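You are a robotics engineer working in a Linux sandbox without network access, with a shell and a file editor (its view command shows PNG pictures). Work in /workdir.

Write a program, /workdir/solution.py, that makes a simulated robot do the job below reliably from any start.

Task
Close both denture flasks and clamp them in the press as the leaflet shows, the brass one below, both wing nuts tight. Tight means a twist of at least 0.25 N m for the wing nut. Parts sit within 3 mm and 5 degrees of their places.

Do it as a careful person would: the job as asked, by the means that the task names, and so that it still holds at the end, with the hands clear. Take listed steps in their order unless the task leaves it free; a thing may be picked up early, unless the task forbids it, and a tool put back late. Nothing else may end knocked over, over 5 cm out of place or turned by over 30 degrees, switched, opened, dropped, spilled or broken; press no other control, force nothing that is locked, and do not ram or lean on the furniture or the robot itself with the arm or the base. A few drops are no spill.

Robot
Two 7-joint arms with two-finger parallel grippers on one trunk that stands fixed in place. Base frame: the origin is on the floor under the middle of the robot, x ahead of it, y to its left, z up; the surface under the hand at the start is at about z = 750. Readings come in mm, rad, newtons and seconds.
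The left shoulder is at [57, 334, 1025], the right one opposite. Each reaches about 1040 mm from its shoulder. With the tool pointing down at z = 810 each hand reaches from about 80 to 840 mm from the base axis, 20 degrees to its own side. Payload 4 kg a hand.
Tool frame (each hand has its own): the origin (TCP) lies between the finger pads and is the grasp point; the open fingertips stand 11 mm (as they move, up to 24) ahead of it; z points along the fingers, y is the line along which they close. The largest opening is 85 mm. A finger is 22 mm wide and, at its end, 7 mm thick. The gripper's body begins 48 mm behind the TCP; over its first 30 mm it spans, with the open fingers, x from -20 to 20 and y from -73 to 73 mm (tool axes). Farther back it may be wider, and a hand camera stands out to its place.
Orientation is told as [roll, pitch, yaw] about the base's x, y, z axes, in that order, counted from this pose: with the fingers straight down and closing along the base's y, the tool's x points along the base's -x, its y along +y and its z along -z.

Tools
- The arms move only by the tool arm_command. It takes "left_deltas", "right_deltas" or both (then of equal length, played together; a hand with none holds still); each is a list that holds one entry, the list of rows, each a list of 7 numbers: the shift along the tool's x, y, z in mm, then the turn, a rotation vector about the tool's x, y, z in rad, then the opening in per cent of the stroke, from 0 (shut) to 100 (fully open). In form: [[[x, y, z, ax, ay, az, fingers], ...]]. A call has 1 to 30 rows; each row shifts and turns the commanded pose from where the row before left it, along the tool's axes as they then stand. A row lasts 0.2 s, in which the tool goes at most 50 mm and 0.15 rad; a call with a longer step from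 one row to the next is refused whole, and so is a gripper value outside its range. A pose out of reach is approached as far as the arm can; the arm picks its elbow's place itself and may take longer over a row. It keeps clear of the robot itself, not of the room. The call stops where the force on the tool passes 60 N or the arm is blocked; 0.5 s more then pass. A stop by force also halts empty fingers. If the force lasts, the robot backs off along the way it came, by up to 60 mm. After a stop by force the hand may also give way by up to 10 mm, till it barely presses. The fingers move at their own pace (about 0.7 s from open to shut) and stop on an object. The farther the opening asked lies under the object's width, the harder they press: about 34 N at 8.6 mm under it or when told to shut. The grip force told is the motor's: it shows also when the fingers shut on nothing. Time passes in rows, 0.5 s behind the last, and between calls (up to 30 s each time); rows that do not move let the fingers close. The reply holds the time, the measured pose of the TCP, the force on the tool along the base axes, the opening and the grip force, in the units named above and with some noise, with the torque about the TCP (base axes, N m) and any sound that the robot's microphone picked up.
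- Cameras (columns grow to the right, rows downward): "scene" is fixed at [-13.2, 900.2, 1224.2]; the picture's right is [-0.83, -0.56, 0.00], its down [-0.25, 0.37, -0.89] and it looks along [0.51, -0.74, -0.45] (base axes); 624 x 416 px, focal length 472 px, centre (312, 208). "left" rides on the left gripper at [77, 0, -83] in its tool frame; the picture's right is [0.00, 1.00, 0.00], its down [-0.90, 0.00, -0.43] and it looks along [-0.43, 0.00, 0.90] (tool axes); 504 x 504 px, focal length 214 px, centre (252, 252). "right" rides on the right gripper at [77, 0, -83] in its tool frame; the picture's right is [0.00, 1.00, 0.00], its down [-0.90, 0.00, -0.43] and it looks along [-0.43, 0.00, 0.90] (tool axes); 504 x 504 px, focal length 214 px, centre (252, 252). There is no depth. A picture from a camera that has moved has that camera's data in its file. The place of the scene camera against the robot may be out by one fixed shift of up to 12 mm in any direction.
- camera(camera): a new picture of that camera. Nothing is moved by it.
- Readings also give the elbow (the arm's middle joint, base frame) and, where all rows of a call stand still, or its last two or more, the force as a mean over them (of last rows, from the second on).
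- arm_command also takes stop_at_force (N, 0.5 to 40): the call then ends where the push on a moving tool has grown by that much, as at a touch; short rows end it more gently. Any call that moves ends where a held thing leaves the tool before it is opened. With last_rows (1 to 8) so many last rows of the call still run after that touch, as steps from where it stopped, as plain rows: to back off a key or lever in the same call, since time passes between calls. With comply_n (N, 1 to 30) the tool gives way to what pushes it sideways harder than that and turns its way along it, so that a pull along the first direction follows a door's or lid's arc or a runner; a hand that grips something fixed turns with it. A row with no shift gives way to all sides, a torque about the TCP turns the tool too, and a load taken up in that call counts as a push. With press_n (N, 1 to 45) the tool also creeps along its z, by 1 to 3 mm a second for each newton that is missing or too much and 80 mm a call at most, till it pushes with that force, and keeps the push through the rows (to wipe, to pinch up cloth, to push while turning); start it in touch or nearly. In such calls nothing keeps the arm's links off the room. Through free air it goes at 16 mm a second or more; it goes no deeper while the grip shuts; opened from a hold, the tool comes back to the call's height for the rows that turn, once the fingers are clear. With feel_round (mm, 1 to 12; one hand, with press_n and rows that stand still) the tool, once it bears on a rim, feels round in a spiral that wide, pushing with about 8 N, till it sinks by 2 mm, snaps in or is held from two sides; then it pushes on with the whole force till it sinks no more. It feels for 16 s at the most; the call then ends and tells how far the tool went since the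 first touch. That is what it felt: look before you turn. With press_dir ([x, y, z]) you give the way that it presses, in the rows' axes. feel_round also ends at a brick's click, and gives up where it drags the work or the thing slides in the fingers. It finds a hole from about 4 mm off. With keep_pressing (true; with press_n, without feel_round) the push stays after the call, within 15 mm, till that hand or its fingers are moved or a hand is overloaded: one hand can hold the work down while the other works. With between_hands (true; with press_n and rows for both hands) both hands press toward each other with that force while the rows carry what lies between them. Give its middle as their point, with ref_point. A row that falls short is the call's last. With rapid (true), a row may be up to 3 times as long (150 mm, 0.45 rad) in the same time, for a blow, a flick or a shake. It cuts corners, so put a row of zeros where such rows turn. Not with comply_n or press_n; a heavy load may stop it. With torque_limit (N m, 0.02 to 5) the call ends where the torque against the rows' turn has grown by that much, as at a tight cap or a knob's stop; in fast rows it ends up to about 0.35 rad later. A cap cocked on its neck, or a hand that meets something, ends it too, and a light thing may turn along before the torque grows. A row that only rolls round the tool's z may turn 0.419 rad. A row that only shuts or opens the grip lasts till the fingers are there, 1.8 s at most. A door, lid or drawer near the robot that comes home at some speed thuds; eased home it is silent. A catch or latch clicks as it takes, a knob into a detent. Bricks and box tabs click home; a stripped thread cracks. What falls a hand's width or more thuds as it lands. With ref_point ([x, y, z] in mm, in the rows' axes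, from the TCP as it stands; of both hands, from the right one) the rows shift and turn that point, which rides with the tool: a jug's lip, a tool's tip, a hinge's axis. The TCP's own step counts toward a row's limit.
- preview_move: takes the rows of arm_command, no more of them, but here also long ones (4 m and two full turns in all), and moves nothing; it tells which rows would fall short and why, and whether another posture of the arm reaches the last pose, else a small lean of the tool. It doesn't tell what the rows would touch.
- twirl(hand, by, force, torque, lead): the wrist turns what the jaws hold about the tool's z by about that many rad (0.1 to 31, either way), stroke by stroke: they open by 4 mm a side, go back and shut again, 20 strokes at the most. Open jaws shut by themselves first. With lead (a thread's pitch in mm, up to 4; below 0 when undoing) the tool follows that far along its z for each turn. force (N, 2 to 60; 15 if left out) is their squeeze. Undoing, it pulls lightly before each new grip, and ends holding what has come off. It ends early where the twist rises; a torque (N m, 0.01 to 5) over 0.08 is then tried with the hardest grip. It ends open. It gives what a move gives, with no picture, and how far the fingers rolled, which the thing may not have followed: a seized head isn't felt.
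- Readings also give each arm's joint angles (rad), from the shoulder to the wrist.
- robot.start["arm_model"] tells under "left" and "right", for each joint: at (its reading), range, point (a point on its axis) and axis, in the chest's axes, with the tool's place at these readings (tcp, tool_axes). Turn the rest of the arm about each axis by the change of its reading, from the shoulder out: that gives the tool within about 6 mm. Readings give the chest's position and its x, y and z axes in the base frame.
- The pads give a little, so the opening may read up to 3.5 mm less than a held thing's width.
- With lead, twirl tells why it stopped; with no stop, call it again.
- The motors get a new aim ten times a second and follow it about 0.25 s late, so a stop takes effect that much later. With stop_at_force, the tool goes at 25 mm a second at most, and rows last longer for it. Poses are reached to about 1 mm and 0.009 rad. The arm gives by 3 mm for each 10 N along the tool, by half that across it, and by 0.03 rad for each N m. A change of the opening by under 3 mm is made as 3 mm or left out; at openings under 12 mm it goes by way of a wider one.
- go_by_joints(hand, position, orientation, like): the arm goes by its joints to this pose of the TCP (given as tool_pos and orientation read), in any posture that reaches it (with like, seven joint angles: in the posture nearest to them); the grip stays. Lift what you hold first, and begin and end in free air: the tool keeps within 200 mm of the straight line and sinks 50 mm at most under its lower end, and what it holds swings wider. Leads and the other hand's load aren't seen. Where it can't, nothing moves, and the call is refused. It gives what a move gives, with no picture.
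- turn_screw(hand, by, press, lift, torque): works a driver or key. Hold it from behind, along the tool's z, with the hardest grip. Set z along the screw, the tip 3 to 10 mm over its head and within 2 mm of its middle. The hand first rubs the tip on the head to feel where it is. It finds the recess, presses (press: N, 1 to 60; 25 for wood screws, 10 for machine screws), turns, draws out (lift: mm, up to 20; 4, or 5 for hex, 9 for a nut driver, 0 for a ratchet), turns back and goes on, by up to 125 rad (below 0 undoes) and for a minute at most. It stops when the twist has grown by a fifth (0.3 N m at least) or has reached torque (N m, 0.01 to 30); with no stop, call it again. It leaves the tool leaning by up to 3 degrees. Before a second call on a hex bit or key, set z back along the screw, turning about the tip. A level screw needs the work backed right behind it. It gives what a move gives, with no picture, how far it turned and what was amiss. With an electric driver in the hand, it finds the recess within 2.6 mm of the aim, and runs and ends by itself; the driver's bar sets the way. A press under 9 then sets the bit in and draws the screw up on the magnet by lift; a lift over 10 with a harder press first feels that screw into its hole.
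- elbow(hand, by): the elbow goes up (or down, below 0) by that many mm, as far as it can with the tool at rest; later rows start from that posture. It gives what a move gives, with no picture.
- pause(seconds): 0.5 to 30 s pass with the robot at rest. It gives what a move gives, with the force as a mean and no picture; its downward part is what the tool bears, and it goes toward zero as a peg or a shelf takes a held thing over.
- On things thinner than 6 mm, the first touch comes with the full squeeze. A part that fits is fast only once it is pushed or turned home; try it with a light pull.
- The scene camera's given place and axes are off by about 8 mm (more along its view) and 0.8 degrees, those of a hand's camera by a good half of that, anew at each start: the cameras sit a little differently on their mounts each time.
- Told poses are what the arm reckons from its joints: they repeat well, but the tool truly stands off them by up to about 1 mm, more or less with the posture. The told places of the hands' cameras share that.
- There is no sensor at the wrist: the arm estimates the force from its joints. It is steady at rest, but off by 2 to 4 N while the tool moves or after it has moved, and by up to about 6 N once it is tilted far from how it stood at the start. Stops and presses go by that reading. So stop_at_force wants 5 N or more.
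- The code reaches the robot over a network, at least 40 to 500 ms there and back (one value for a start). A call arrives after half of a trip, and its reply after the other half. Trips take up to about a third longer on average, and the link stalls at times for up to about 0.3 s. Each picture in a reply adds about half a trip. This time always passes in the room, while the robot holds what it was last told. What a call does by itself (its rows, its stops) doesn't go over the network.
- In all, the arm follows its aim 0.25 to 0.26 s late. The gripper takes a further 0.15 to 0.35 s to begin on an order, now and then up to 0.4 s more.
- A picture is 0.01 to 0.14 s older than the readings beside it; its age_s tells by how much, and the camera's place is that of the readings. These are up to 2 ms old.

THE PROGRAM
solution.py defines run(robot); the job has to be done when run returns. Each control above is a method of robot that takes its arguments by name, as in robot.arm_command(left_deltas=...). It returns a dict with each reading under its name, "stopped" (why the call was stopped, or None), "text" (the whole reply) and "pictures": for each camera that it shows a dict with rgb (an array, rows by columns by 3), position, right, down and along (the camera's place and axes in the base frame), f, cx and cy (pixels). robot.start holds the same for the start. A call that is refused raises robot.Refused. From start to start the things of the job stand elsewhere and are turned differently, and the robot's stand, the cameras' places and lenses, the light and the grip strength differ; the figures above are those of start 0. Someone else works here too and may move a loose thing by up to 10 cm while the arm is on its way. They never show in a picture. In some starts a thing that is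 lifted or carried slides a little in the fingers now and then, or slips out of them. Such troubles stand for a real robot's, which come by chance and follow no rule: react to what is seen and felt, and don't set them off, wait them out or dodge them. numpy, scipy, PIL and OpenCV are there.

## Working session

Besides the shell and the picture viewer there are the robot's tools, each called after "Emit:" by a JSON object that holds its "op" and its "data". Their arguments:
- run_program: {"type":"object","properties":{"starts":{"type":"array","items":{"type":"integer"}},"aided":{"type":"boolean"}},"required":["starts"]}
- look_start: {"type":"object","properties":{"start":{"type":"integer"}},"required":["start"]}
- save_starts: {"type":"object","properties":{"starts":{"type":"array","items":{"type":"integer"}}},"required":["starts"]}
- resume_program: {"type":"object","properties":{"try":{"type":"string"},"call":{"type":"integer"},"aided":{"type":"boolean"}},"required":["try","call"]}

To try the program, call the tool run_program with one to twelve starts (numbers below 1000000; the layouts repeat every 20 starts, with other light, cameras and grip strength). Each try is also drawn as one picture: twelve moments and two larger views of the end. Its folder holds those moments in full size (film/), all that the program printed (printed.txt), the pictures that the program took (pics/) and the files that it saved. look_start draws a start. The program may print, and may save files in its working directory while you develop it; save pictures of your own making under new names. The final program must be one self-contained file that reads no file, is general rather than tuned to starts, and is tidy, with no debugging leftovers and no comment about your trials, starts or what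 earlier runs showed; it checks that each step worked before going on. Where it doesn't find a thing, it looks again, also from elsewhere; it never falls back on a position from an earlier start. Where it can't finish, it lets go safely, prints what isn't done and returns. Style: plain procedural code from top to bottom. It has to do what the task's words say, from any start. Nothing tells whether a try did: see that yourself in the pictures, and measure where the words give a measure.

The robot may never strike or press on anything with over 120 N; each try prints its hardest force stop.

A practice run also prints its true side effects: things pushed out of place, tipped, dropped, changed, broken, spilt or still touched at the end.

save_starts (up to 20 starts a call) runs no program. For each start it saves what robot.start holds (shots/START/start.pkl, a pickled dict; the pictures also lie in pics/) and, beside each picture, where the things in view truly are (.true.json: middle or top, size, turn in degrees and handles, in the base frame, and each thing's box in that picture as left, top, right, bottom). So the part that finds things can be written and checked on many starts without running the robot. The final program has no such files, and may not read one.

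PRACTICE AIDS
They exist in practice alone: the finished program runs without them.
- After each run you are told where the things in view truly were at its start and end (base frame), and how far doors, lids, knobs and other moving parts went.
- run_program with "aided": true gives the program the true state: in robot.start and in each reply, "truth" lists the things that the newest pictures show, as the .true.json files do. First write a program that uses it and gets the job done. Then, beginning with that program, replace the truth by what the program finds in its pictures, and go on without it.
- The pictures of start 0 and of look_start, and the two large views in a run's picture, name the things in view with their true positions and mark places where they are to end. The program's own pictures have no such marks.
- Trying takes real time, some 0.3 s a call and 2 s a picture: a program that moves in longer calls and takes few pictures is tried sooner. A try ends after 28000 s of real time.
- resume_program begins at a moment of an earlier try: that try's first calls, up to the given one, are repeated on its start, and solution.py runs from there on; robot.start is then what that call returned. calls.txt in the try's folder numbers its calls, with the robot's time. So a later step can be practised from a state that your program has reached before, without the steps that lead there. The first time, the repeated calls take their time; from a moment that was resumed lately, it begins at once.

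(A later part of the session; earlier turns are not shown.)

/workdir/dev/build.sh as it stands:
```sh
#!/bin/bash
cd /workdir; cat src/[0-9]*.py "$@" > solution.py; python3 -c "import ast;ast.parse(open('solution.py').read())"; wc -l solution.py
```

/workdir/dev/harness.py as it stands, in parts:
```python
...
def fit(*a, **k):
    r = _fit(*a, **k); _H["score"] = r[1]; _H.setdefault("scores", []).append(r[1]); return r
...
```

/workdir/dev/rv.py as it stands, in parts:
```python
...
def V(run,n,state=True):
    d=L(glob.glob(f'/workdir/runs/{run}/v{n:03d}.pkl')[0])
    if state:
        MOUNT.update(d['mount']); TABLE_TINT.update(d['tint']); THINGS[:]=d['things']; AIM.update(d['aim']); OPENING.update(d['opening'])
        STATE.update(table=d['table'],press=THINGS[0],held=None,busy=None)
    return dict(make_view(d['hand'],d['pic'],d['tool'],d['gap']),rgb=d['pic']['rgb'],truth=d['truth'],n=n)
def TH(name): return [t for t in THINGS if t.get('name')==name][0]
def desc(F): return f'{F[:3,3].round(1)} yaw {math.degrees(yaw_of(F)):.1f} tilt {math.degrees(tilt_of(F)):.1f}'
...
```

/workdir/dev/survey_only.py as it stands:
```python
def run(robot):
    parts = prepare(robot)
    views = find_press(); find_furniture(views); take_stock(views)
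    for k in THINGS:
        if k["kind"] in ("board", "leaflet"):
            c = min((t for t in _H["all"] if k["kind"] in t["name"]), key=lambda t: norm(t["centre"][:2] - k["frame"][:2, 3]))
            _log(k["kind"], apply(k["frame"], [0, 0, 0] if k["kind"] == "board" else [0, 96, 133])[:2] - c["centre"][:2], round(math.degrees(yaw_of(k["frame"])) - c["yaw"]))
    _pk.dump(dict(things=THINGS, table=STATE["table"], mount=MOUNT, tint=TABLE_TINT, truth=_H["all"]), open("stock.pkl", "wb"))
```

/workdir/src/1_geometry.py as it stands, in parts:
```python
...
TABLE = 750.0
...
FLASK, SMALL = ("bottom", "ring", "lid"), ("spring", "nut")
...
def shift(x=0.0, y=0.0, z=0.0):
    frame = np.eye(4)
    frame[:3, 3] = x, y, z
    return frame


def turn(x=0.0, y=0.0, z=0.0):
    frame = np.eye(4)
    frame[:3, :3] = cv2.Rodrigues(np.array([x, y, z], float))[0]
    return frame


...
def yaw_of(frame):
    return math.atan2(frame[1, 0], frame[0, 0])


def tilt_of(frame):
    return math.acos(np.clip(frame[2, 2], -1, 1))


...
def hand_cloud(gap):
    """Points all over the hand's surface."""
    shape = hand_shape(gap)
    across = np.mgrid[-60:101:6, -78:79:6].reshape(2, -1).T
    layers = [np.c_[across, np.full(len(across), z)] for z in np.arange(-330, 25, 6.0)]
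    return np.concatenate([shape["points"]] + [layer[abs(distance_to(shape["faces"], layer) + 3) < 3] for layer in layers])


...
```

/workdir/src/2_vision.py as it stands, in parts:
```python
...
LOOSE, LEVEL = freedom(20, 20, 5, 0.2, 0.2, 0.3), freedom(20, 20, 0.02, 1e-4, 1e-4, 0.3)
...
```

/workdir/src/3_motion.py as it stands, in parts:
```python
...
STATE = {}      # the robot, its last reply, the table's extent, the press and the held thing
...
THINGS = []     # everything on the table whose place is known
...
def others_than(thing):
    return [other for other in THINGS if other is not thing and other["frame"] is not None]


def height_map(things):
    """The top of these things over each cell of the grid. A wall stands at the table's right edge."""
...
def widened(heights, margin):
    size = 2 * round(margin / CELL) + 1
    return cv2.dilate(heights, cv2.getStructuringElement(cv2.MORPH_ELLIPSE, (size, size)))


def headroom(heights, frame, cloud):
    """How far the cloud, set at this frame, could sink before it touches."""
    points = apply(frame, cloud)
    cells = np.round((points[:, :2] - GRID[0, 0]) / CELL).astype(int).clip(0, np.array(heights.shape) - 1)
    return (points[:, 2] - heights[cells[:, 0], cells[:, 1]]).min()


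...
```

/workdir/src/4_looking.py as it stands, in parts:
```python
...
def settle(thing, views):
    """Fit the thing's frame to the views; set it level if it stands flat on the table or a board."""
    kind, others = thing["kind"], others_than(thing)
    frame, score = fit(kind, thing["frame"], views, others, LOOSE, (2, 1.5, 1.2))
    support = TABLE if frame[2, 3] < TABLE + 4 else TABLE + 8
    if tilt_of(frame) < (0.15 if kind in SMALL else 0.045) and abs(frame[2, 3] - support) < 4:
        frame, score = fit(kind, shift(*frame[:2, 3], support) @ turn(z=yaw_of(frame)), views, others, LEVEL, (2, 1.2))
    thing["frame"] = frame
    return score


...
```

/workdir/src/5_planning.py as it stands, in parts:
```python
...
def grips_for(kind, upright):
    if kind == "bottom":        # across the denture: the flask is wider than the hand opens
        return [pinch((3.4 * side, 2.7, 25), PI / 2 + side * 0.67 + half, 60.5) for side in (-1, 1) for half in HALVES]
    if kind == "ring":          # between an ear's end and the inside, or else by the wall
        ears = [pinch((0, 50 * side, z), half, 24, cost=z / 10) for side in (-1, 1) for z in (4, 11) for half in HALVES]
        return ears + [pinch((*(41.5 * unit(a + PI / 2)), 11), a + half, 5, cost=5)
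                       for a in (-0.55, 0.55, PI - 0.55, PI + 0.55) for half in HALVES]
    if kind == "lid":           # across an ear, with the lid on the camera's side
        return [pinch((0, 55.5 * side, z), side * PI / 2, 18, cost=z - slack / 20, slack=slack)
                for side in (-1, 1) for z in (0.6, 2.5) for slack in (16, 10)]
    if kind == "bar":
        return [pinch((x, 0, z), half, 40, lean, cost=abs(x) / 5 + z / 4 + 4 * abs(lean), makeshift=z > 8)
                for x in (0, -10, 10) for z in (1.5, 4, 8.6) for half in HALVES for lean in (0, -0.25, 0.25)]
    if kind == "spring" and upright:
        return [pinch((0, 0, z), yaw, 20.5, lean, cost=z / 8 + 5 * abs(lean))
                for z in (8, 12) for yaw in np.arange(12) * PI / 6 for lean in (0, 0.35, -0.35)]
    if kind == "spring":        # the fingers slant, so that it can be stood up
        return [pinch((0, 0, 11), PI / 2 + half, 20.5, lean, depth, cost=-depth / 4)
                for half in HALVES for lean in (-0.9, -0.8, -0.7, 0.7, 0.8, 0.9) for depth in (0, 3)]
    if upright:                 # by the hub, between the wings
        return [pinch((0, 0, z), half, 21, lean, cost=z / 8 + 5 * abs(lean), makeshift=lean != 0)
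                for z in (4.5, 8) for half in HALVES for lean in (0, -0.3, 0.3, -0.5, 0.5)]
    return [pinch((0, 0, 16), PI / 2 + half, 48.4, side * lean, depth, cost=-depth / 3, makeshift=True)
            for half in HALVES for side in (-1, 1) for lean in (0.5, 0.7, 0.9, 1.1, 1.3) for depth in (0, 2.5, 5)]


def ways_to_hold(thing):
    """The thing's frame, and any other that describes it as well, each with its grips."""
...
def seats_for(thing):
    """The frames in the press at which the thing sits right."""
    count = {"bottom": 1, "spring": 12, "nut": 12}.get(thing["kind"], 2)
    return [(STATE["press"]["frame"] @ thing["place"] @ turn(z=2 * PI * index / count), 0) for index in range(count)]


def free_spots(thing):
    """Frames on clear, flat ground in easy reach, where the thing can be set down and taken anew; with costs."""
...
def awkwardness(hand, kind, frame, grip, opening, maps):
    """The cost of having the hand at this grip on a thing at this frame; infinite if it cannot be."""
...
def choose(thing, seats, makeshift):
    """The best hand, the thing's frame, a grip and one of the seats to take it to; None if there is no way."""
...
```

Emit:
{"op": "run_program", "data": {"starts": [20,21,22,23,24,25,26,27,28,29], "aided": true}}

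```text
start 20: the program ran to its end; ended at 81 s after 30 calls; force stops 0; side effects: none; picture: runs/025_start20/film.png
truly, at the start (base frame, mm): flask press middle [455.0, 115.0, 843.0], turned -90.0 degrees; brass flask bottom middle [318.0, 453.0, 778.0], turned -89.0 degrees; brass flask ring middle [574.0, 505.0, 772.0], turned -12.0 degrees; brass flask lid middle [461.0, 314.0, 766.0], turned 17.0 degrees; alloy flask bottom middle [295.0, 126.0, 770.0], turned -40.0 degrees; alloy flask ring middle [279.0, -65.0, 775.0], turned -4.0 degrees; alloy flask lid middle [524.0, -237.0, 766.0], turned -108.0 degrees; pressure bar middle [314.0, -260.0, 770.0], turned 114.0 degrees; press spring middle [380.0, 562.0, 761.0], turned 32.0 degrees; press spring middle [566.0, 44.0, 761.0], turned 133.0 degrees; wing nut middle [297.0, 557.0, 759.0], turned 12.0 degrees; wing nut middle [363.0, 246.0, 771.0], turned -69.0 degrees; left flask board middle [403.0, 384.0, 760.0], turned -89.0 degrees; flask press leaflet middle [739.0, 102.0, 883.0], turned -91.0 degrees; right flask board middle [412.0, -157.0, 758.0], turned -94.0 degrees
truly, at the end (base frame, mm): flask press middle [455.0, 115.0, 843.0], turned -90.0 degrees; brass flask bottom middle [318.0, 453.0, 778.0], turned -89.0 degrees; brass flask ring middle [574.0, 505.0, 772.0], turned -12.0 degrees; brass flask lid middle [461.0, 314.0, 766.0], turned 17.0 degrees; alloy flask bottom middle [295.0, 126.0, 770.0], turned -40.0 degrees; alloy flask ring middle [279.0, -65.0, 775.0], turned -4.0 degrees; alloy flask lid middle [524.0, -237.0, 766.0], turned -108.0 degrees; pressure bar middle [314.0, -260.0, 770.0], turned 114.0 degrees; press spring middle [380.0, 562.0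, 761.0], turned 32.0 degrees; press spring middle [566.0, 44.0, 761.0], turned 133.0 degrees; wing nut middle [297.0, 557.0, 759.0], turned 12.0 degrees; wing nut middle [363.0, 246.0, 771.0], turned -69.0 degrees; flask press leaflet middle [739.0, 102.0, 883.0], turned -91.0 degrees; right flask board middle [412.0, -157.0, 758.0], turned -94.0 degrees; left flask board middle [403.0, 384.0, 760.0], turned -89.0 degrees

start 21: the program ran to its end; ended at 80 s after 30 calls; force stops 0; side effects: none; picture: runs/025_start21/film.png
truly, at the start (base frame, mm): flask press middle [516.0, 95.0, 843.0], turned -85.0 degrees; brass flask bottom middle [314.0, 481.0, 778.0], turned 165.0 degrees; brass flask ring middle [522.0, 508.0, 775.0], turned 38.0 degrees; brass flask lid middle [528.0, 271.0, 766.0], turned 90.0 degrees; alloy flask bottom middle [307.0, -132.0, 778.0], turned -170.0 degrees; alloy flask ring middle [521.0, -155.0, 775.0], turned -156.0 degrees; alloy flask lid middle [502.0, -336.0, 766.0], turned -66.0 degrees; pressure bar middle [329.0, -341.0, 766.0], turned -108.0 degrees; press spring middle [408.0, 229.0, 760.0], turned 175.0 degrees; press spring middle [348.0, 58.0, 761.0], turned -125.0 degrees; wing nut middle [362.0, 352.0, 771.0], turned -170.0 degrees; wing nut middle [327.0, 213.0, 763.0], turned -59.0 degrees; left flask board middle [455.0, 390.0, 760.0], turned -90.0 degrees; right flask board middle [458.0, -196.0, 758.0], turned -87.0 degrees; flask press leaflet middle [757.0, 139.0, 883.0], turned -88.0 degrees
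truly, at the end (base frame, mm): flask press middle [516.0, 95.0, 843.0], turned -85.0 degrees; brass flask bottom middle [314.0, 481.0, 778.0], turned 165.0 degrees; brass flask ring middle [522.0, 508.0, 775.0], turned 38.0 degrees; brass flask lid middle [528.0, 271.0, 766.0], turned 90.0 degrees; alloy flask bottom middle [307.0, -132.0, 778.0], turned -170.0 degrees; alloy flask ring middle [521.0, -155.0, 775.0], turned -156.0 degrees; alloy flask lid middle [502.0, -336.0, 766.0], turned -66.0 degrees; pressure bar middle [329.0, -341.0, 766.0], turned -108.0 degrees; press spring middle [408.0, 229.0, 760.0], turned 175.0 degrees; press spring middle [348.0, 58.0, 761.0], turned -125.0 degrees; wing nut middle [362.0, 352.0, 771.0], turned -170.0 degrees; wing nut middle [327.0, 213.0, 763.0], turned -59.0 degrees; flask press leaflet middle [757.0, 139.0, 883.0], turned -88.0 degrees; right flask board middle [458.0, -196.0, 758.0], turned -87.0 degrees; left flask board middle [455.0, 390.0, 760.0], turned -90.0 degrees

start 22: the program ran to its end; ended at 82 s after 30 calls; force stops 0; side effects: none; picture: runs/025_start22/film.png
truly, at the start (base frame, mm): flask press middle [588.0, 64.0, 843.0], turned -99.0 degrees; brass flask bottom middle [332.0, 472.0, 778.0], turned -167.0 degrees; brass flask ring middle [571.0, 419.0, 775.0], turned -94.0 degrees; brass flask lid middle [570.0, 278.0, 766.0], turned -94.0 degrees; alloy flask bottom middle [381.0, -170.0, 778.0], turned 58.0 degrees; alloy flask ring middle [571.0, -119.0, 775.0], turned -34.0 degrees; alloy flask lid middle [586.0, -288.0, 766.0], turned 175.0 degrees; pressure bar middle [389.0, -338.0, 767.0], turned 81.0 degrees; press spring middle [746.0,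 407.0, 761.0], turned 39.0 degrees; press spring middle [579.0, 182.0, 760.0], turned 170.0 degrees; wing nut middle [445.0, 121.0, 763.0], turned 85.0 degrees; wing nut middle [445.0, 31.0, 763.0], turned 112.0 degrees; right flask board middle [505.0, -210.0, 758.0], turned -90.0 degrees; left flask board middle [482.0, 355.0, 760.0], turned -94.0 degrees; flask press leaflet middle [834.0, 95.0, 883.0], turned -79.0 degrees
truly, at the end (base frame, mm): flask press middle [588.0, 64.0, 843.0], turned -99.0 degrees; brass flask bottom middle [332.0, 472.0, 778.0], turned -167.0 degrees; brass flask ring middle [571.0, 419.0, 775.0], turned -94.0 degrees; brass flask lid middle [570.0, 278.0, 766.0], turned -94.0 degrees; alloy flask bottom middle [381.0, -170.0, 778.0], turned 58.0 degrees; alloy flask ring middle [571.0, -119.0, 775.0], turned -34.0 degrees; alloy flask lid middle [586.0, -288.0, 766.0], turned 175.0 degrees; pressure bar middle [389.0, -338.0, 767.0], turned 81.0 degrees; press spring middle [746.0, 407.0, 761.0], turned 39.0 degrees; press spring middle [579.0, 182.0, 760.0], turned 170.0 degrees; wing nut middle [445.0, 121.0, 763.0], turned 85.0 degrees; wing nut middle [445.0, 31.0, 763.0], turned 112.0 degrees; flask press leaflet middle [834.0, 95.0, 883.0], turned -79.0 degrees; right flask board middle [505.0, -210.0, 758.0], turned -90.0 degrees; left flask board middle [482.0, 355.0, 760.0], turned -94.0 degrees

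start 23: the program ran to its end; ended at 80 s after 30 calls; force stops 0; side effects: none; picture: runs/025_start23/film.png
truly, at the start (base frame, mm): flask press middle [443.0, 113.0, 843.0], turned -91.0 degrees; brass flask bottom middle [277.0, 523.0, 778.0], turned 38.0 degrees; brass flask ring middle [589.0, 470.0, 772.0], turned -22.0 degrees; brass flask lid middle [499.0, 320.0, 766.0], turned -90.0 degrees; alloy flask bottom middle [297.0, -65.0, 778.0], turned 15.0 degrees; alloy flask ring middle [472.0, -113.0, 775.0], turned 105.0 degrees; alloy flask lid middle [539.0, -292.0, 765.0], turned -60.0 degrees; pressure bar middle [399.0, -291.0, 763.0], turned 93.0 degrees; press spring middle [332.0, 216.0, 761.0], turned -87.0 degrees; press spring middle [320.0, 53.0, 761.0], turned 10.0 degrees; wing nut middle [332.0, 162.0, 763.0], turned 101.0 degrees; wing nut middle [422.0, 583.0, 763.0], turned -84.0 degrees; right flask board middle [400.0, -145.0, 758.0], turned -91.0 degrees; left flask board middle [405.0, 390.0, 760.0], turned -90.0 degrees; flask press leaflet middle [729.0, 132.0, 883.0], turned -92.0 degrees
truly, at the end (base frame, mm): flask press middle [443.0, 113.0, 843.0], turned -91.0 degrees; brass flask bottom middle [277.0, 523.0, 778.0], turned 38.0 degrees; brass flask ring middle [589.0, 470.0, 772.0], turned -22.0 degrees; brass flask lid middle [499.0, 320.0, 766.0], turned -90.0 degrees; alloy flask bottom middle [297.0, -65.0, 778.0], turned 15.0 degrees; alloy flask ring middle [472.0, -113.0, 775.0], turned 105.0 degrees; alloy flask lid middle [539.0, -292.0, 765.0], turned -60.0 degrees; pressure bar middle [399.0, -291.0, 763.0], turned 93.0 degrees; press spring middle [332.0, 216.0, 761.0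], turned -87.0 degrees; press spring middle [320.0, 53.0, 761.0], turned 10.0 degrees; wing nut middle [332.0, 162.0, 763.0], turned 101.0 degrees; wing nut middle [422.0, 583.0, 763.0], turned -84.0 degrees; flask press leaflet middle [729.0, 132.0, 883.0], turned -92.0 degrees; right flask board middle [400.0, -145.0, 758.0], turned -91.0 degrees; left flask board middle [405.0, 390.0, 760.0], turned -90.0 degrees

start 24: the program ran to its end; ended at 89 s after 30 calls; force stops 0; side effects: none; picture: runs/025_start24/film.png
truly, at the start (base frame, mm): flask press middle [464.0, 102.0, 843.0], turned -97.0 degrees; brass flask bottom middle [281.0, 246.0, 778.0], turned -109.0 degrees; brass flask ring middle [579.0, 486.0, 774.0], turned -102.0 degrees; brass flask lid middle [472.0, 292.0, 766.0], turned 0.0 degrees; alloy flask bottom middle [299.0, 12.0, 775.0], turned 90.0 degrees; alloy flask ring middle [532.0, -115.0, 775.0], turned 3.0 degrees; alloy flask lid middle [519.0, -290.0, 766.0], turned 76.0 degrees; pressure bar middle [328.0, -224.0, 770.0], turned 123.0 degrees; press spring middle [479.0, 420.0, 769.0], turned 132.0 degrees; press spring middle [571.0, 134.0, 761.0], turned -133.0 degrees; wing nut middle [248.0, 92.0, 763.0], turned -157.0 degrees; wing nut middle [350.0, 560.0, 763.0], turned -159.0 degrees; left flask board middle [405.0, 390.0, 760.0], turned -90.0 degrees; right flask board middle [400.0, -167.0, 758.0], turned -94.0 degrees; flask press leaflet middle [711.0, 147.0, 883.0], turned -89.0 degrees
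truly, at the end (base frame, mm): flask press middle [464.0, 102.0, 843.0], turned -97.0 degrees; brass flask bottom middle [281.0, 246.0, 778.0], turned -109.0 degrees; brass flask ring middle [579.0, 486.0, 774.0], turned -102.0 degrees; brass flask lid middle [472.0, 292.0, 766.0], turned 0.0 degrees; alloy flask bottom middle [299.0, 12.0, 775.0], turned 90.0 degrees; alloy flask ring middle [532.0, -115.0, 775.0], turned 3.0 degrees; alloy flask lid middle [519.0, -290.0, 766.0], turned 76.0 degrees; pressure bar middle [328.0, -224.0, 770.0], turned 123.0 degrees; press spring middle [479.0, 420.0, 769.0], turned 132.0 degrees; press spring middle [571.0, 134.0, 761.0], turned -133.0 degrees; wing nut middle [248.0, 92.0, 763.0], turned -157.0 degrees; wing nut middle [350.0, 560.0, 763.0], turned -159.0 degrees; flask press leaflet middle [711.0, 147.0, 883.0], turned -89.0 degrees; right flask board middle [400.0, -167.0, 758.0], turned -94.0 degrees; left flask board middle [405.0, 390.0, 760.0], turned -90.0 degrees

start 25: the program ran to its end; ended at 90 s after 30 calls; force stops 0; side effects: none; picture: runs/025_start25/film.png
truly, at the start (base frame, mm): flask press middle [633.0, 61.0, 843.0], turned -102.0 degrees; brass flask bottom middle [485.0, 443.0, 778.0], turned 36.0 degrees; brass flask ring middle [668.0, 506.0, 772.0], turned 70.0 degrees; brass flask lid middle [617.0, 235.0, 766.0], turned 82.0 degrees; alloy flask bottom middle [457.0, -180.0, 778.0], turned -85.0 degrees; alloy flask ring middle [610.0, -157.0, 775.0], turned -104.0 degrees; alloy flask lid middle [653.0, -353.0, 766.0], turned 109.0 degrees; pressure bar middle [472.0, -347.0, 768.0], turned -108.0 degrees; press spring middle [682.0, 370.0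, 769.0], turned 104.0 degrees; press spring middle [359.0, 309.0, 761.0], turned -149.0 degrees; wing nut middle [501.0, 66.0, 763.0], turned 147.0 degrees; wing nut middle [411.0, 232.0, 771.0], turned -130.0 degrees; right flask board middle [547.0, -243.0, 758.0], turned -85.0 degrees; left flask board middle [556.0, 344.0, 760.0], turned -93.0 degrees
truly, at the end (base frame, mm): flask press middle [633.0, 61.0, 843.0], turned -102.0 degrees; brass flask bottom middle [485.0, 443.0, 778.0], turned 36.0 degrees; brass flask ring middle [668.0, 506.0, 772.0], turned 70.0 degrees; brass flask lid middle [617.0, 235.0, 766.0], turned 82.0 degrees; alloy flask bottom middle [457.0, -180.0, 778.0], turned -85.0 degrees; alloy flask ring middle [610.0, -157.0, 775.0], turned -104.0 degrees; alloy flask lid middle [653.0, -353.0, 766.0], turned 109.0 degrees; pressure bar middle [472.0, -347.0, 768.0], turned -108.0 degrees; press spring middle [682.0, 370.0, 769.0], turned 104.0 degrees; press spring middle [359.0, 309.0, 761.0], turned -149.0 degrees; wing nut middle [501.0, 66.0, 763.0], turned 147.0 degrees; wing nut middle [411.0, 232.0, 771.0], turned -130.0 degrees; flask press leaflet middle [873.0, 68.0, 883.0], turned -93.0 degrees; right flask board middle [547.0, -243.0, 758.0], turned -85.0 degrees; left flask board middle [556.0, 344.0, 760.0], turned -93.0 degrees

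start 26: the program ran to its end; ended at 78 s after 30 calls; force stops 0; side effects: none; picture: runs/025_start26/film.png
truly, at the start (base frame, mm): flask press middle [582.0, 105.0, 843.0], turned -97.0 degrees; brass flask bottom middle [343.0, 421.0, 778.0], turned -17.0 degrees; brass flask ring middle [599.0, 493.0, 775.0], turned -172.0 degrees; brass flask lid middle [581.0, 309.0, 766.0], turned 144.0 degrees; alloy flask bottom middle [388.0, -60.0, 778.0], turned -47.0 degrees; alloy flask ring middle [613.0, -83.0, 775.0], turned 75.0 degrees; alloy flask lid middle [651.0, -299.0, 766.0], turned 158.0 degrees; pressure bar middle [369.0, -229.0, 764.0], turned 92.0 degrees; press spring middle [354.0, 192.0, 761.0], turned -159.0 degrees; press spring middle [469.0, 109.0, 761.0], turned -1.0 degrees; wing nut middle [333.0, 66.0, 763.0], turned -72.0 degrees; wing nut middle [340.0, 289.0, 771.0], turned 162.0 degrees; right flask board middle [505.0, -171.0, 758.0], turned -89.0 degrees; left flask board middle [480.0, 396.0, 760.0], turned -93.0 degrees
truly, at the end (base frame, mm): flask press middle [582.0, 105.0, 843.0], turned -97.0 degrees; brass flask bottom middle [343.0, 421.0, 778.0], turned -17.0 degrees; brass flask ring middle [599.0, 493.0, 775.0], turned -172.0 degrees; brass flask lid middle [581.0, 309.0, 766.0], turned 144.0 degrees; alloy flask bottom middle [388.0, -60.0, 778.0], turned -47.0 degrees; alloy flask ring middle [613.0, -83.0, 775.0], turned 75.0 degrees; alloy flask lid middle [651.0, -299.0, 766.0], turned 158.0 degrees; pressure bar middle [369.0, -229.0, 764.0], turned 92.0 degrees; press spring middle [354.0, 192.0, 761.0], turned -159.0 degrees; press spring middle [469.0, 109.0, 761.0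], turned -1.0 degrees; wing nut middle [333.0, 66.0, 763.0], turned -72.0 degrees; wing nut middle [340.0, 289.0, 771.0], turned 162.0 degrees; flask press leaflet middle [822.0, 98.0, 883.0], turned -84.0 degrees; right flask board middle [505.0, -171.0, 758.0], turned -89.0 degrees; left flask board middle [480.0, 396.0, 760.0], turned -93.0 degrees

start 27: the program ran to its end; ended at 91 s after 30 calls; force stops 0; side effects: none; picture: runs/025_start27/film.png
truly, at the start (base frame, mm): flask press middle [475.0, 129.0, 843.0], turned -79.0 degrees; brass flask bottom middle [349.0, 593.0, 775.0], turned 102.0 degrees; brass flask ring middle [534.0, 544.0, 775.0], turned 102.0 degrees; brass flask lid middle [522.0, 361.0, 766.0], turned 143.0 degrees; alloy flask bottom middle [317.0, -318.0, 778.0], turned 100.0 degrees; alloy flask ring middle [541.0, -114.0, 775.0], turned -90.0 degrees; alloy flask lid middle [556.0, -317.0, 766.0], turned -132.0 degrees; pressure bar middle [430.0, -310.0, 767.0], turned 98.0 degrees; press spring middle [337.0, 460.0, 769.0], turned -76.0 degrees; press spring middle [352.0, 79.0, 761.0], turned 61.0 degrees; wing nut middle [326.0, 153.0, 763.0], turned -130.0 degrees; wing nut middle [347.0, 295.0, 771.0], turned 65.0 degrees; right flask board middle [457.0, -184.0, 758.0], turned -90.0 degrees; left flask board middle [465.0, 429.0, 760.0], turned -91.0 degrees; flask press leaflet middle [785.0, 105.0, 883.0], turned -92.0 degrees
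truly, at the end (base frame, mm): flask press middle [475.0, 129.0, 843.0], turned -79.0 degrees; brass flask bottom middle [349.0, 593.0, 775.0], turned 102.0 degrees; brass flask ring middle [534.0, 544.0, 775.0], turned 102.0 degrees; brass flask lid middle [522.0, 361.0, 766.0], turned 143.0 degrees; alloy flask bottom middle [317.0, -318.0, 778.0], turned 100.0 degrees; alloy flask ring middle [541.0, -114.0, 775.0], turned -90.0 degrees; alloy flask lid middle [556.0, -317.0, 766.0], turned -132.0 degrees; pressure bar middle [430.0, -310.0, 767.0], turned 98.0 degrees; press spring middle [337.0, 460.0, 769.0], turned -76.0 degrees; press spring middle [352.0, 79.0, 761.0], turned 61.0 degrees; wing nut middle [326.0, 153.0, 763.0], turned -130.0 degrees; wing nut middle [347.0, 295.0, 771.0], turned 65.0 degrees; right flask board middle [457.0, -184.0, 758.0], turned -90.0 degrees; flask press leaflet middle [785.0, 105.0, 883.0], turned -92.0 degrees; left flask board middle [465.0, 429.0, 760.0], turned -91.0 degrees

start 28: the program ran to its end; ended at 79 s after 30 calls; force stops 0; side effects: none; picture: runs/025_start28/film.png
truly, at the start (base frame, mm): flask press middle [495.0, 111.0, 843.0], turned -88.0 degrees; brass flask bottom middle [346.0, 448.0, 778.0], turned 72.0 degrees; brass flask ring middle [499.0, 411.0, 775.0], turned 85.0 degrees; brass flask lid middle [487.0, 273.0, 766.0], turned -69.0 degrees; alloy flask bottom middle [297.0, -89.0, 778.0], turned 76.0 degrees; alloy flask ring middle [506.0, -147.0, 775.0], turned -89.0 degrees; alloy flask lid middle [566.0, -296.0, 764.0], turned 114.0 degrees; pressure bar middle [405.0, -294.0, 765.0], turned -79.0 degrees; press spring middle [391.0, 599.0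, 761.0], turned -145.0 degrees; press spring middle [329.0, 276.0, 769.0], turned 150.0 degrees; wing nut middle [243.0, 131.0, 763.0], turned -74.0 degrees; wing nut middle [302.0, 329.0, 771.0], turned -136.0 degrees; right flask board middle [419.0, -144.0, 758.0], turned -89.0 degrees; flask press leaflet middle [744.0, 110.0, 883.0], turned -93.0 degrees; left flask board middle [405.0, 390.0, 760.0], turned -90.0 degrees
truly, at the end (base frame, mm): flask press middle [495.0, 111.0, 843.0], turned -88.0 degrees; brass flask bottom middle [346.0, 448.0, 778.0], turned 72.0 degrees; brass flask ring middle [499.0, 411.0, 775.0], turned 85.0 degrees; brass flask lid middle [487.0, 273.0, 766.0], turned -69.0 degrees; alloy flask bottom middle [297.0, -89.0, 778.0], turned 76.0 degrees; alloy flask ring middle [506.0, -147.0, 775.0], turned -89.0 degrees; alloy flask lid middle [566.0, -296.0, 764.0], turned 114.0 degrees; pressure bar middle [405.0, -294.0, 765.0], turned -79.0 degrees; press spring middle [391.0, 599.0, 761.0], turned -145.0 degrees; press spring middle [329.0, 276.0, 769.0], turned 150.0 degrees; wing nut middle [243.0, 131.0, 763.0], turned -74.0 degrees; wing nut middle [302.0, 329.0, 771.0], turned -136.0 degrees; flask press leaflet middle [744.0, 110.0, 883.0], turned -93.0 degrees; right flask board middle [419.0, -144.0, 758.0], turned -89.0 degrees; left flask board middle [405.0, 390.0, 760.0], turned -90.0 degrees

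start 29: the program ran to its end; ended at 78 s after 30 calls; force stops 0; side effects: none; picture: runs/025_start29/film.png
truly, at the start (base frame, mm): flask press middle [493.0, -24.0, 843.0], turned -83.0 degrees; brass flask bottom middle [363.0, 345.0, 778.0], turned -54.0 degrees; brass flask ring middle [587.0, 354.0, 775.0], turned -55.0 degrees; brass flask lid middle [570.0, 192.0, 766.0], turned 25.0 degrees; alloy flask bottom middle [321.0, -40.0, 770.0], turned 51.0 degrees; alloy flask ring middle [332.0, -268.0, 775.0], turned 70.0 degrees; alloy flask lid middle [602.0, -382.0, 766.0], turned 110.0 degrees; pressure bar middle [357.0, -494.0, 766.0], turned -60.0 degrees; press spring middle [476.0, 175.0, 769.0], turned -167.0 degrees; press spring middle [625.0, -88.0, 761.0], turned 179.0 degrees; wing nut middle [298.0, 82.0, 763.0], turned 71.0 degrees; wing nut middle [270.0, 195.0, 763.0], turned 115.0 degrees; right flask board middle [444.0, -343.0, 758.0], turned -87.0 degrees; left flask board middle [455.0, 240.0, 760.0], turned -90.0 degrees; flask press leaflet middle [760.0, -30.0, 883.0], turned -89.0 degrees
truly, at the end (base frame, mm): flask press middle [493.0, -24.0, 843.0], turned -83.0 degrees; brass flask bottom middle [363.0, 345.0, 778.0], turned -54.0 degrees; brass flask ring middle [587.0, 354.0, 775.0], turned -55.0 degrees; brass flask lid middle [570.0, 192.0, 766.0], turned 25.0 degrees; alloy flask bottom middle [321.0, -40.0, 770.0], turned 51.0 degrees; alloy flask ring middle [332.0, -268.0, 775.0], turned 70.0 degrees; alloy flask lid middle [602.0, -382.0, 766.0], turned 110.0 degrees; pressure bar middle [357.0, -494.0, 766.0], turned -60.0 degrees; press spring middle [476.0, 175.0, 769.0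], turned -167.0 degrees; press spring middle [625.0, -88.0, 761.0], turned 179.0 degrees; wing nut middle [298.0, 82.0, 763.0], turned 71.0 degrees; wing nut middle [270.0, 195.0, 763.0], turned 115.0 degrees; flask press leaflet middle [760.0, -30.0, 883.0], turned -89.0 degrees; right flask board middle [444.0, -343.0, 758.0], turned -87.0 degrees; left flask board middle [455.0, 240.0, 760.0], turned -90.0 degrees
```

```bash
cd /workdir; cat > dev/stock.py <<'E'
import re,sys,glob
for d in sorted(glob.glob(f'/workdir/runs/{sys.argv[1]}*')):
    L=open(d+'/log.txt').read().split('\n'); bad=[]
    for l in L:
        if 'take_stock' in l:
            for p in l.split('take_stock')[1].split(';'):
                m=re.search(r'err\[(.*?)\](?: y(-?\d+))? t(\d+)/(\d+)',p)
                if not m or max(abs(float(x)) for x in m[1].split())>3 or abs(int(m[2] or 0))>4 or abs(int(m[3])-int(m[4]))>5: bad.append(p.strip()[:60])
        elif 'find_press' in l: s=re.search(r's0\.\d+',l)[0]
        elif re.search(r'\] (board|leaflet)',l):
            m=re.search(r'(board|leaflet) \[(.*?)\] (-?\d+)',l)
            if max(abs(float(x)) for x in m[2].split())>4: bad.append(l)
        elif l: bad.append(l[:100])
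    print(d[-7:],s,bad)
E
python3 dev/stock.py 025
cat > dev/plan.py <<'E'
exec(open('/workdir/dev/rv.py').read())
for d in sorted(glob.glob(f'/workdir/runs/{sys.argv[1]}*')):
    S=L(d+'/stock.pkl'); THINGS[:]=S['things']; STATE.update(table=S['table'],press=THINGS[0],held=None); out=[]
    for t in THINGS:
        if 'place' not in t: continue
        if t['frame'] is not None:
            k=t['kind']; F=t['frame']
            if tilt_of(F)<(0.15 if k in SMALL else .045): t['frame']=shift(*F[:2,3],750 if F[2,3]<754 else 758)@turn(z=yaw_of(F))
            t['grips']=None; t0=time.time(); p=choose(t,seats_for(t),False); tag=''
            if p is None:
                p=choose(t,free_spots(t),True); tag='RELAY'
                if p:
                    old=t['frame']; t['frame']=shift(*p[3][:2,3],750 if p[3][2,3]<757.9 else 758)@turn(z=yaw_of(p[3])); tag+='+' if choose(t,seats_for(t),False) else '-'; t['frame']=old
            if p is None: out.append(f"{t['name']} NONE")
            else:
                H=height_map(others_than(t)); maps=[widened(H,m) for m in (2,6,12)]
                a,b=awkwardness(p[0],k,p[1],p[2],p[2]['opening'],maps),awkwardness(p[0],k,p[3],p[2],p[2]['width']+8,maps)
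                if tag or a+p[2]['cost']>3.5 or b>3.6 or time.time()-t0>3: out.append(f"{t['name']} {tag}{p[0][0]} g{p[2]['cost']:.1f} {a:.1f} {b:.1f} {time.time()-t0:.0f}s")
        t['frame']=seats_for(t)[0][0]; t['done']=True
    print(d[-7:],'; '.join(out))
E
python3 dev/plan.py 025
```

```text
start20 s0.83 ['second spring err[ 2.5 -1.1  8. ] t6/0', 'second nut err[ 5.2 -2.3  1.6] y2 t72/124 cpu21']
start21 s0.83 ['bar err[-0.8 -1.1 -4.2] y0 t7/7']
start22 s0.83 ['second spring err[-0.4  1.1  0.2] t101/90']
start23 s0.77 ['first nut err[-1.2 -0.2  0. ] y-1 t8/0']
start24 s0.77 []
start25 s0.82 ['second nut err[ 0.8 -0.5  0. ] y-0 t6/0 cpu22']
start26 s0.70 ['alloy lid err[ 1.6 -1.  -3.6] y-0 t1/0']
start27 s0.78 ['brass bottom err[-2.4  2.6 -3.7] y1 t4/7', 'second spring err[-4.5  1.9 -8. ] t2/0']
start28 s0.76 ['second spring err[ 1.9 -4.4  8. ] t9/0']
start29 s0.82 []
start20 second nut RELAY+l g-1.7 0.9 1.8 3s
start21 second spring r g-0.8 1.4 3.9 1s
start22 
start23 
start24 
start25 brass ring l g1.1 0.2 3.8 1s; alloy ring r g5.0 0.0 2.8 1s; bar RELAY+r g2.1 0.1 0.0 2s; second spring l g1.0 0.0 3.9 2s
start26 bar NONE
start27 
start28 
start29 
```

```bash
cd /workdir; cat > /tmp/a.py <<'E'
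exec(open('/workdir/dev/rv.py').read())
S=L('/workdir/runs/025_start26/stock.pkl'); THINGS[:]=S['things']; STATE.update(table=S['table'],press=THINGS[0],held=None)
for t in THINGS[1:7]: t['frame']=seats_for(t)[0][0]
t=TH('bar'); F=t['frame']; print(desc(F)); t['frame']=shift(*F[:2,3],758)@turn(z=yaw_of(F))
H=height_map(others_than(t)); maps=[widened(H,m) for m in (2,6,12)]
for F,g in ways_to_hold(t)[12:15]:
    print(g['cost'],awkwardness('right','bar',F,g,g['opening'],maps),[round(headroom(maps[0],F@g['frame'],hand_cloud(w)),2) for w in (40,56)])
print(len(free_spots(t)), H.max(), np.unique(H[H<775].round(1)))
E
python3 /tmp/a.py
```

```text
[ 369.  -229.6  757.3] yaw 92.4 tilt 4.0
2.15 0.0 [np.float64(0.6), np.float64(3.31)]
3.15 inf [np.float64(-2.12), np.float64(0.5)]
3.15 inf [np.float64(-2.12), np.float64(0.5)]
64 2000.0 [750.  753.2 754.  754.1 754.2 754.3 754.4 754.5 754.6 754.7 754.8 754.9 755.  755.1 755.2 755.3 755.4 755.5 755.6 755.7 755.8 755.9 756.  756.1 756.2 756.3 756.4 756.5 756.6 756.7 756.8 756.9 757.
 757.1 757.2 757.3 757.4 757.5 757.6 757.7 757.8 757.9 758.  758.1 758.2 758.3 758.4 758.5 758.6 758.7 758.8 758.9 759.  759.1 759.2 759.3 759.4 759.5 759.6 759.7 759.8 759.9 760.  760.1 760.2 760.3
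 760.4 760.5 760.6 760.7 760.8 760.9 761.  761.1 761.2 761.3 761.4 761.5 761.6 761.7 761.8 761.9 762.  762.1 762.2 762.3 762.4 762.5 762.6 762.7 762.8 762.9 763.  763.1 763.2 763.3 763.4 763.5 763.6
 763.7 763.8 763.9 764.  764.1 764.2 764.3 764.4 764.5 764.6 764.7 764.8 764.9 765.  765.1 765.2 765.3 765.4 765.5 765.6 765.7 765.8 765.9 766.  766.1 766.2 766.3 766.4 766.5 766.6 766.7 766.8 766.9
 767.  767.1 767.2 767.3 767.4 767.5 767.6 767.7 767.8 767.9 768.  768.1 768.2 768.3 768.4 768.5 768.6 768.7 768.8 768.9 769.  769.1 769.2 769.3 769.4 769.5 769.6 769.7 769.8 769.9 770.  770.1 770.2
 770.3 770.4 770.5 770.6 770.7 770.8 770.9 771.  771.1 771.2 771.3 771.4 771.5 771.6 771.7 771.8 771.9 772.  772.1 772.2 772.3 772.4 772.5 772.6 772.7 772.8 772.9 773.  773.1 773.2 773.3 773.4 773.5
 773.6 773.7 773.8 773.9 774.  774.1 774.2 774.3 774.4 774.5 774.6 774.7 774.8 774.9 775. ]
```

```bash
cd /workdir; python3 - <<'E'
p='src/4_looking.py'; s=open(p).read()
a=s.index('    support = TABLE if frame'); b=s.index('    thing["frame"] = frame\n    return score')
s=s[:a]+'''    support = TABLE if frame[2, 3] < TABLE + 4 else TABLE + 8
    if tilt_of(frame) < 0.2 and abs(frame[2, 3] - support) < 4:
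        level = fit(kind, shift(*frame[:2, 3], support) @ turn(z=yaw_of(frame)), views, others, LEVEL, (2, 1.2))
        if tilt_of(frame) < 0.04 or level[1] > score - (0.08 if kind in SMALL else 0.02):
            frame, score = level
'''+s[b:]
open(p,'w').write(s)
p='src/5_planning.py'; s=open(p).read()
s=s.replace("for z in (1.5, 4, 8.6)","for z in (1.5, 4, 8.5, 9.3)")
open(p,'w').write(s)
E
dev/build.sh dev/harness.py
```

```text
1469 solution.py
```

Emit:
{"op": "run_program", "data": {"starts": [26,7,20,21], "aided": true}}

```text
start 26: the program ran to its end; ended at 1814 s after 577 calls; force stops 0; side effects: none; picture: runs/026_start26/film.png
truly, at the start (base frame, mm): flask press middle [582.0, 105.0, 843.0], turned -97.0 degrees; brass flask bottom middle [343.0, 421.0, 778.0], turned -17.0 degrees; brass flask ring middle [599.0, 493.0, 775.0], turned -172.0 degrees; brass flask lid middle [581.0, 309.0, 766.0], turned 144.0 degrees; alloy flask bottom middle [388.0, -60.0, 778.0], turned -47.0 degrees; alloy flask ring middle [613.0, -83.0, 775.0], turned 75.0 degrees; alloy flask lid middle [651.0, -299.0, 766.0], turned 158.0 degrees; pressure bar middle [369.0, -229.0, 764.0], turned 92.0 degrees; press spring middle [354.0, 192.0, 761.0], turned -159.0 degrees; press spring middle [469.0, 109.0, 761.0], turned -1.0 degrees; wing nut middle [333.0, 66.0, 763.0], turned -72.0 degrees; wing nut middle [340.0, 289.0, 771.0], turned 162.0 degrees; right flask board middle [505.0, -171.0, 758.0], turned -89.0 degrees; left flask board middle [480.0, 396.0, 760.0], turned -93.0 degrees
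truly, at the end (base frame, mm): flask press middle [582.0, 105.0, 843.0], turned -97.0 degrees; brass flask bottom middle [582.0, 105.0, 786.0], turned -97.0 degrees; brass flask ring middle [583.0, 105.0, 807.0], turned 84.0 degrees; brass flask lid middle [583.0, 105.0, 826.0], turned 84.0 degrees; alloy flask bottom middle [388.0, -60.0, 778.0], turned -47.0 degrees; alloy flask ring middle [613.0, -83.0, 775.0], turned 75.0 degrees; alloy flask lid middle [651.0, -299.0, 766.0], turned 158.0 degrees; pressure bar middle [369.0, -229.0, 764.0], turned 92.0 degrees; press spring middle [354.0, 192.0, 761.0], turned -159.0 degrees; press spring middle [469.0, 109.0, 761.0], turned -1.0 degrees; wing nut middle [333.0, 66.0, 763.0], turned -72.0 degrees; wing nut middle [340.0, 289.0, 771.0], turned 162.0 degrees; left flask board middle [480.0, 396.0, 760.0], turned -93.0 degrees; right flask board middle [505.0, -171.0, 758.0], turned -89.0 degrees
alloy bottom: it was not found
alloy bottom: it was not found
alloy bottom: it was not found
alloy bottom: it was not found
alloy bottom: it was not found
alloy bottom: it was not found
alloy bottom: it was not found
alloy bottom: it was not found
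Stopped: the alloy bottom could not be put in place. Not done: alloy bottom, alloy ring, alloy lid, bar, first spring, second spring, first nut, second nut

start 7: the program ran to its end; ended at 412 s after 150 calls; force stops 0; side effects: none; picture: runs/026_start7/film.png
truly, at the start (base frame, mm): flask press middle [475.0, 129.0, 843.0], turned -79.0 degrees; brass flask bottom middle [349.0, 593.0, 775.0], turned 102.0 degrees; brass flask ring middle [534.0, 544.0, 775.0], turned 102.0 degrees; brass flask lid middle [522.0, 361.0, 766.0], turned 143.0 degrees; alloy flask bottom middle [317.0, -318.0, 778.0], turned 100.0 degrees; alloy flask ring middle [541.0, -114.0, 775.0], turned -90.0 degrees; alloy flask lid middle [556.0, -317.0, 766.0], turned -132.0 degrees; pressure bar middle [430.0, -310.0, 767.0], turned 98.0 degrees; press spring middle [337.0, 460.0, 769.0], turned -76.0 degrees; press spring middle [352.0, 79.0, 761.0], turned 61.0 degrees; wing nut middle [326.0, 153.0, 763.0], turned -130.0 degrees; wing nut middle [347.0, 295.0, 771.0], turned 65.0 degrees; left flask board middle [465.0, 429.0, 760.0], turned -91.0 degrees; right flask board middle [457.0, -184.0, 758.0], turned -90.0 degrees; flask press leaflet middle [785.0, 105.0, 883.0], turned -92.0 degrees
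truly, at the end (base frame, mm): flask press middle [475.0, 129.0, 843.0], turned -79.0 degrees; brass flask bottom middle [476.0, 129.0, 786.0], turned -80.0 degrees; brass flask ring middle [476.0, 129.0, 807.0], turned 100.0 degrees; brass flask lid middle [476.0, 129.0, 826.0], turned 100.0 degrees; alloy flask bottom middle [317.0, -318.0, 778.0], turned 100.0 degrees; alloy flask ring middle [541.0, -114.0, 775.0], turned -90.0 degrees; alloy flask lid middle [556.0, -317.0, 766.0], turned -132.0 degrees; pressure bar middle [430.0, -310.0, 767.0], turned 98.0 degrees; press spring middle [337.0, 460.0, 769.0], turned -76.0 degrees; press spring middle [352.0, 79.0, 761.0], turned 61.0 degrees; wing nut middle [326.0, 153.0, 763.0], turned -130.0 degrees; wing nut middle [347.0, 295.0, 771.0], turned 65.0 degrees; left flask board middle [465.0, 429.0, 760.0], turned -91.0 degrees; right flask board middle [457.0, -184.0, 758.0], turned -90.0 degrees
alloy bottom: left hand out of reach, approached as far as the arm can
alloy bottom: left hand out of reach, approached as far as the arm can
alloy bottom: left hand out of reach, approached as far as the arm can
alloy bottom: left hand out of reach, approached as far as the arm can
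alloy bottom: left hand out of reach, approached as far as the arm can
alloy bottom: left hand out of reach, approached as far as the arm can
alloy bottom: left hand out of reach, approached as far as the arm can
alloy bottom: left hand out of reach, approached as far as the arm can
Stopped: the alloy bottom could not be put in place. Not done: alloy bottom, alloy ring, alloy lid, bar, first spring, second spring, first nut, second nut

start 20: the program ran to its end; ended at 809 s after 343 calls; force stops 0; side effects: none; picture: runs/026_start20/film.png
truly, at the start (base frame, mm): flask press middle [455.0, 115.0, 843.0], turned -90.0 degrees; brass flask bottom middle [318.0, 453.0, 778.0], turned -89.0 degrees; brass flask ring middle [574.0, 505.0, 772.0], turned -12.0 degrees; brass flask lid middle [461.0, 314.0, 766.0], turned 17.0 degrees; alloy flask bottom middle [295.0, 126.0, 770.0], turned -40.0 degrees; alloy flask ring middle [279.0, -65.0, 775.0], turned -4.0 degrees; alloy flask lid middle [524.0, -237.0, 766.0], turned -108.0 degrees; pressure bar middle [314.0, -260.0, 770.0], turned 114.0 degrees; press spring middle [380.0, 562.0, 761.0], turned 32.0 degrees; press spring middle [566.0, 44.0, 761.0], turned 133.0 degrees; wing nut middle [297.0, 557.0, 759.0], turned 12.0 degrees; wing nut middle [363.0, 246.0, 771.0], turned -69.0 degrees; left flask board middle [403.0, 384.0, 760.0], turned -89.0 degrees; flask press leaflet middle [739.0, 102.0, 883.0], turned -91.0 degrees; right flask board middle [412.0, -157.0, 758.0], turned -94.0 degrees
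truly, at the end (base frame, mm): flask press middle [540.0, 172.0, 843.0], turned -19.0 degrees; brass flask bottom middle [541.0, 172.0, 786.0], turned -19.0 degrees; brass flask ring middle [541.0, 171.0, 807.0], turned -19.0 degrees; brass flask lid middle [541.0, 171.0, 826.0], turned 161.0 degrees; alloy flask bottom middle [541.0, 171.0, 848.0], turned -18.0 degrees; alloy flask ring middle [541.0, 171.0, 869.0], turned -18.0 degrees; alloy flask lid middle [541.0, 170.0, 888.0], turned -18.0 degrees; pressure bar middle [541.0, 172.0, 896.0], turned 161.0 degrees; press spring middle [603.0, 151.0, 913.0], turned 105.0 degrees; press spring middle [478.0, 193.0, 913.0], turned 72.0 degrees; wing nut middle [297.0, 557.0, 759.0], turned 12.0 degrees; wing nut middle [437.0, 210.0, 760.0], turned 61.0 degrees; left flask board middle [405.0, 395.0, 760.0], turned -89.0 degrees; right flask board middle [412.0, -157.0, 758.0], turned -94.0 degrees
first nut: it does not go into its place
first nut: there is no way to take it
first nut: there is no way to take it
first nut: there is no way to take it
first nut: there is no way to take it
first nut: there is no way to take it
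first nut: there is no way to take it
Stopped: the first nut could not be put in place. Not done: first nut, second nut

start 21: the program ran to its end; ended at 1758 s after 580 calls; force stops 0; side effects: none; picture: runs/026_start21/film.png
truly, at the start (base frame, mm): flask press middle [516.0, 95.0, 843.0], turned -85.0 degrees; brass flask bottom middle [314.0, 481.0, 778.0], turned 165.0 degrees; brass flask ring middle [522.0, 508.0, 775.0], turned 38.0 degrees; brass flask lid middle [528.0, 271.0, 766.0], turned 90.0 degrees; alloy flask bottom middle [307.0, -132.0, 778.0], turned -170.0 degrees; alloy flask ring middle [521.0, -155.0, 775.0], turned -156.0 degrees; alloy flask lid middle [502.0, -336.0, 766.0], turned -66.0 degrees; pressure bar middle [329.0, -341.0, 766.0], turned -108.0 degrees; press spring middle [408.0, 229.0, 760.0], turned 175.0 degrees; press spring middle [348.0, 58.0, 761.0], turned -125.0 degrees; wing nut middle [362.0, 352.0, 771.0], turned -170.0 degrees; wing nut middle [327.0, 213.0, 763.0], turned -59.0 degrees; left flask board middle [455.0, 390.0, 760.0], turned -90.0 degrees; right flask board middle [458.0, -196.0, 758.0], turned -87.0 degrees; flask press leaflet middle [757.0, 139.0, 883.0], turned -88.0 degrees
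truly, at the end (base frame, mm): flask press middle [516.0, 95.0, 843.0], turned -85.0 degrees; brass flask bottom middle [516.0, 95.0, 786.0], turned -85.0 degrees; brass flask ring middle [516.0, 95.0, 807.0], turned -85.0 degrees; brass flask lid middle [516.0, 96.0, 826.0], turned 95.0 degrees; alloy flask bottom middle [307.0, -132.0, 778.0], turned -170.0 degrees; alloy flask ring middle [521.0, -155.0, 775.0], turned -156.0 degrees; alloy flask lid middle [502.0, -336.0, 766.0], turned -66.0 degrees; pressure bar middle [329.0, -341.0, 766.0], turned -108.0 degrees; press spring middle [408.0, 229.0, 760.0], turned 175.0 degrees; press spring middle [348.0, 58.0, 761.0], turned -125.0 degrees; wing nut middle [362.0, 352.0, 771.0], turned -170.0 degrees; wing nut middle [327.0, 213.0, 763.0], turned -59.0 degrees; left flask board middle [455.0, 390.0, 760.0], turned -90.0 degrees; right flask board middle [458.0, -196.0, 758.0], turned -87.0 degrees
alloy bottom: it was not found
alloy bottom: it was not found
alloy bottom: it was not found
alloy bottom: it was not found
alloy bottom: it was not found
alloy bottom: it was not found
alloy bottom: it was not found
alloy bottom: it was not found
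Stopped: the alloy bottom could not be put in place. Not done: alloy bottom, alloy ring, alloy lid, bar, first spring, second spring, first nut, second nut
```

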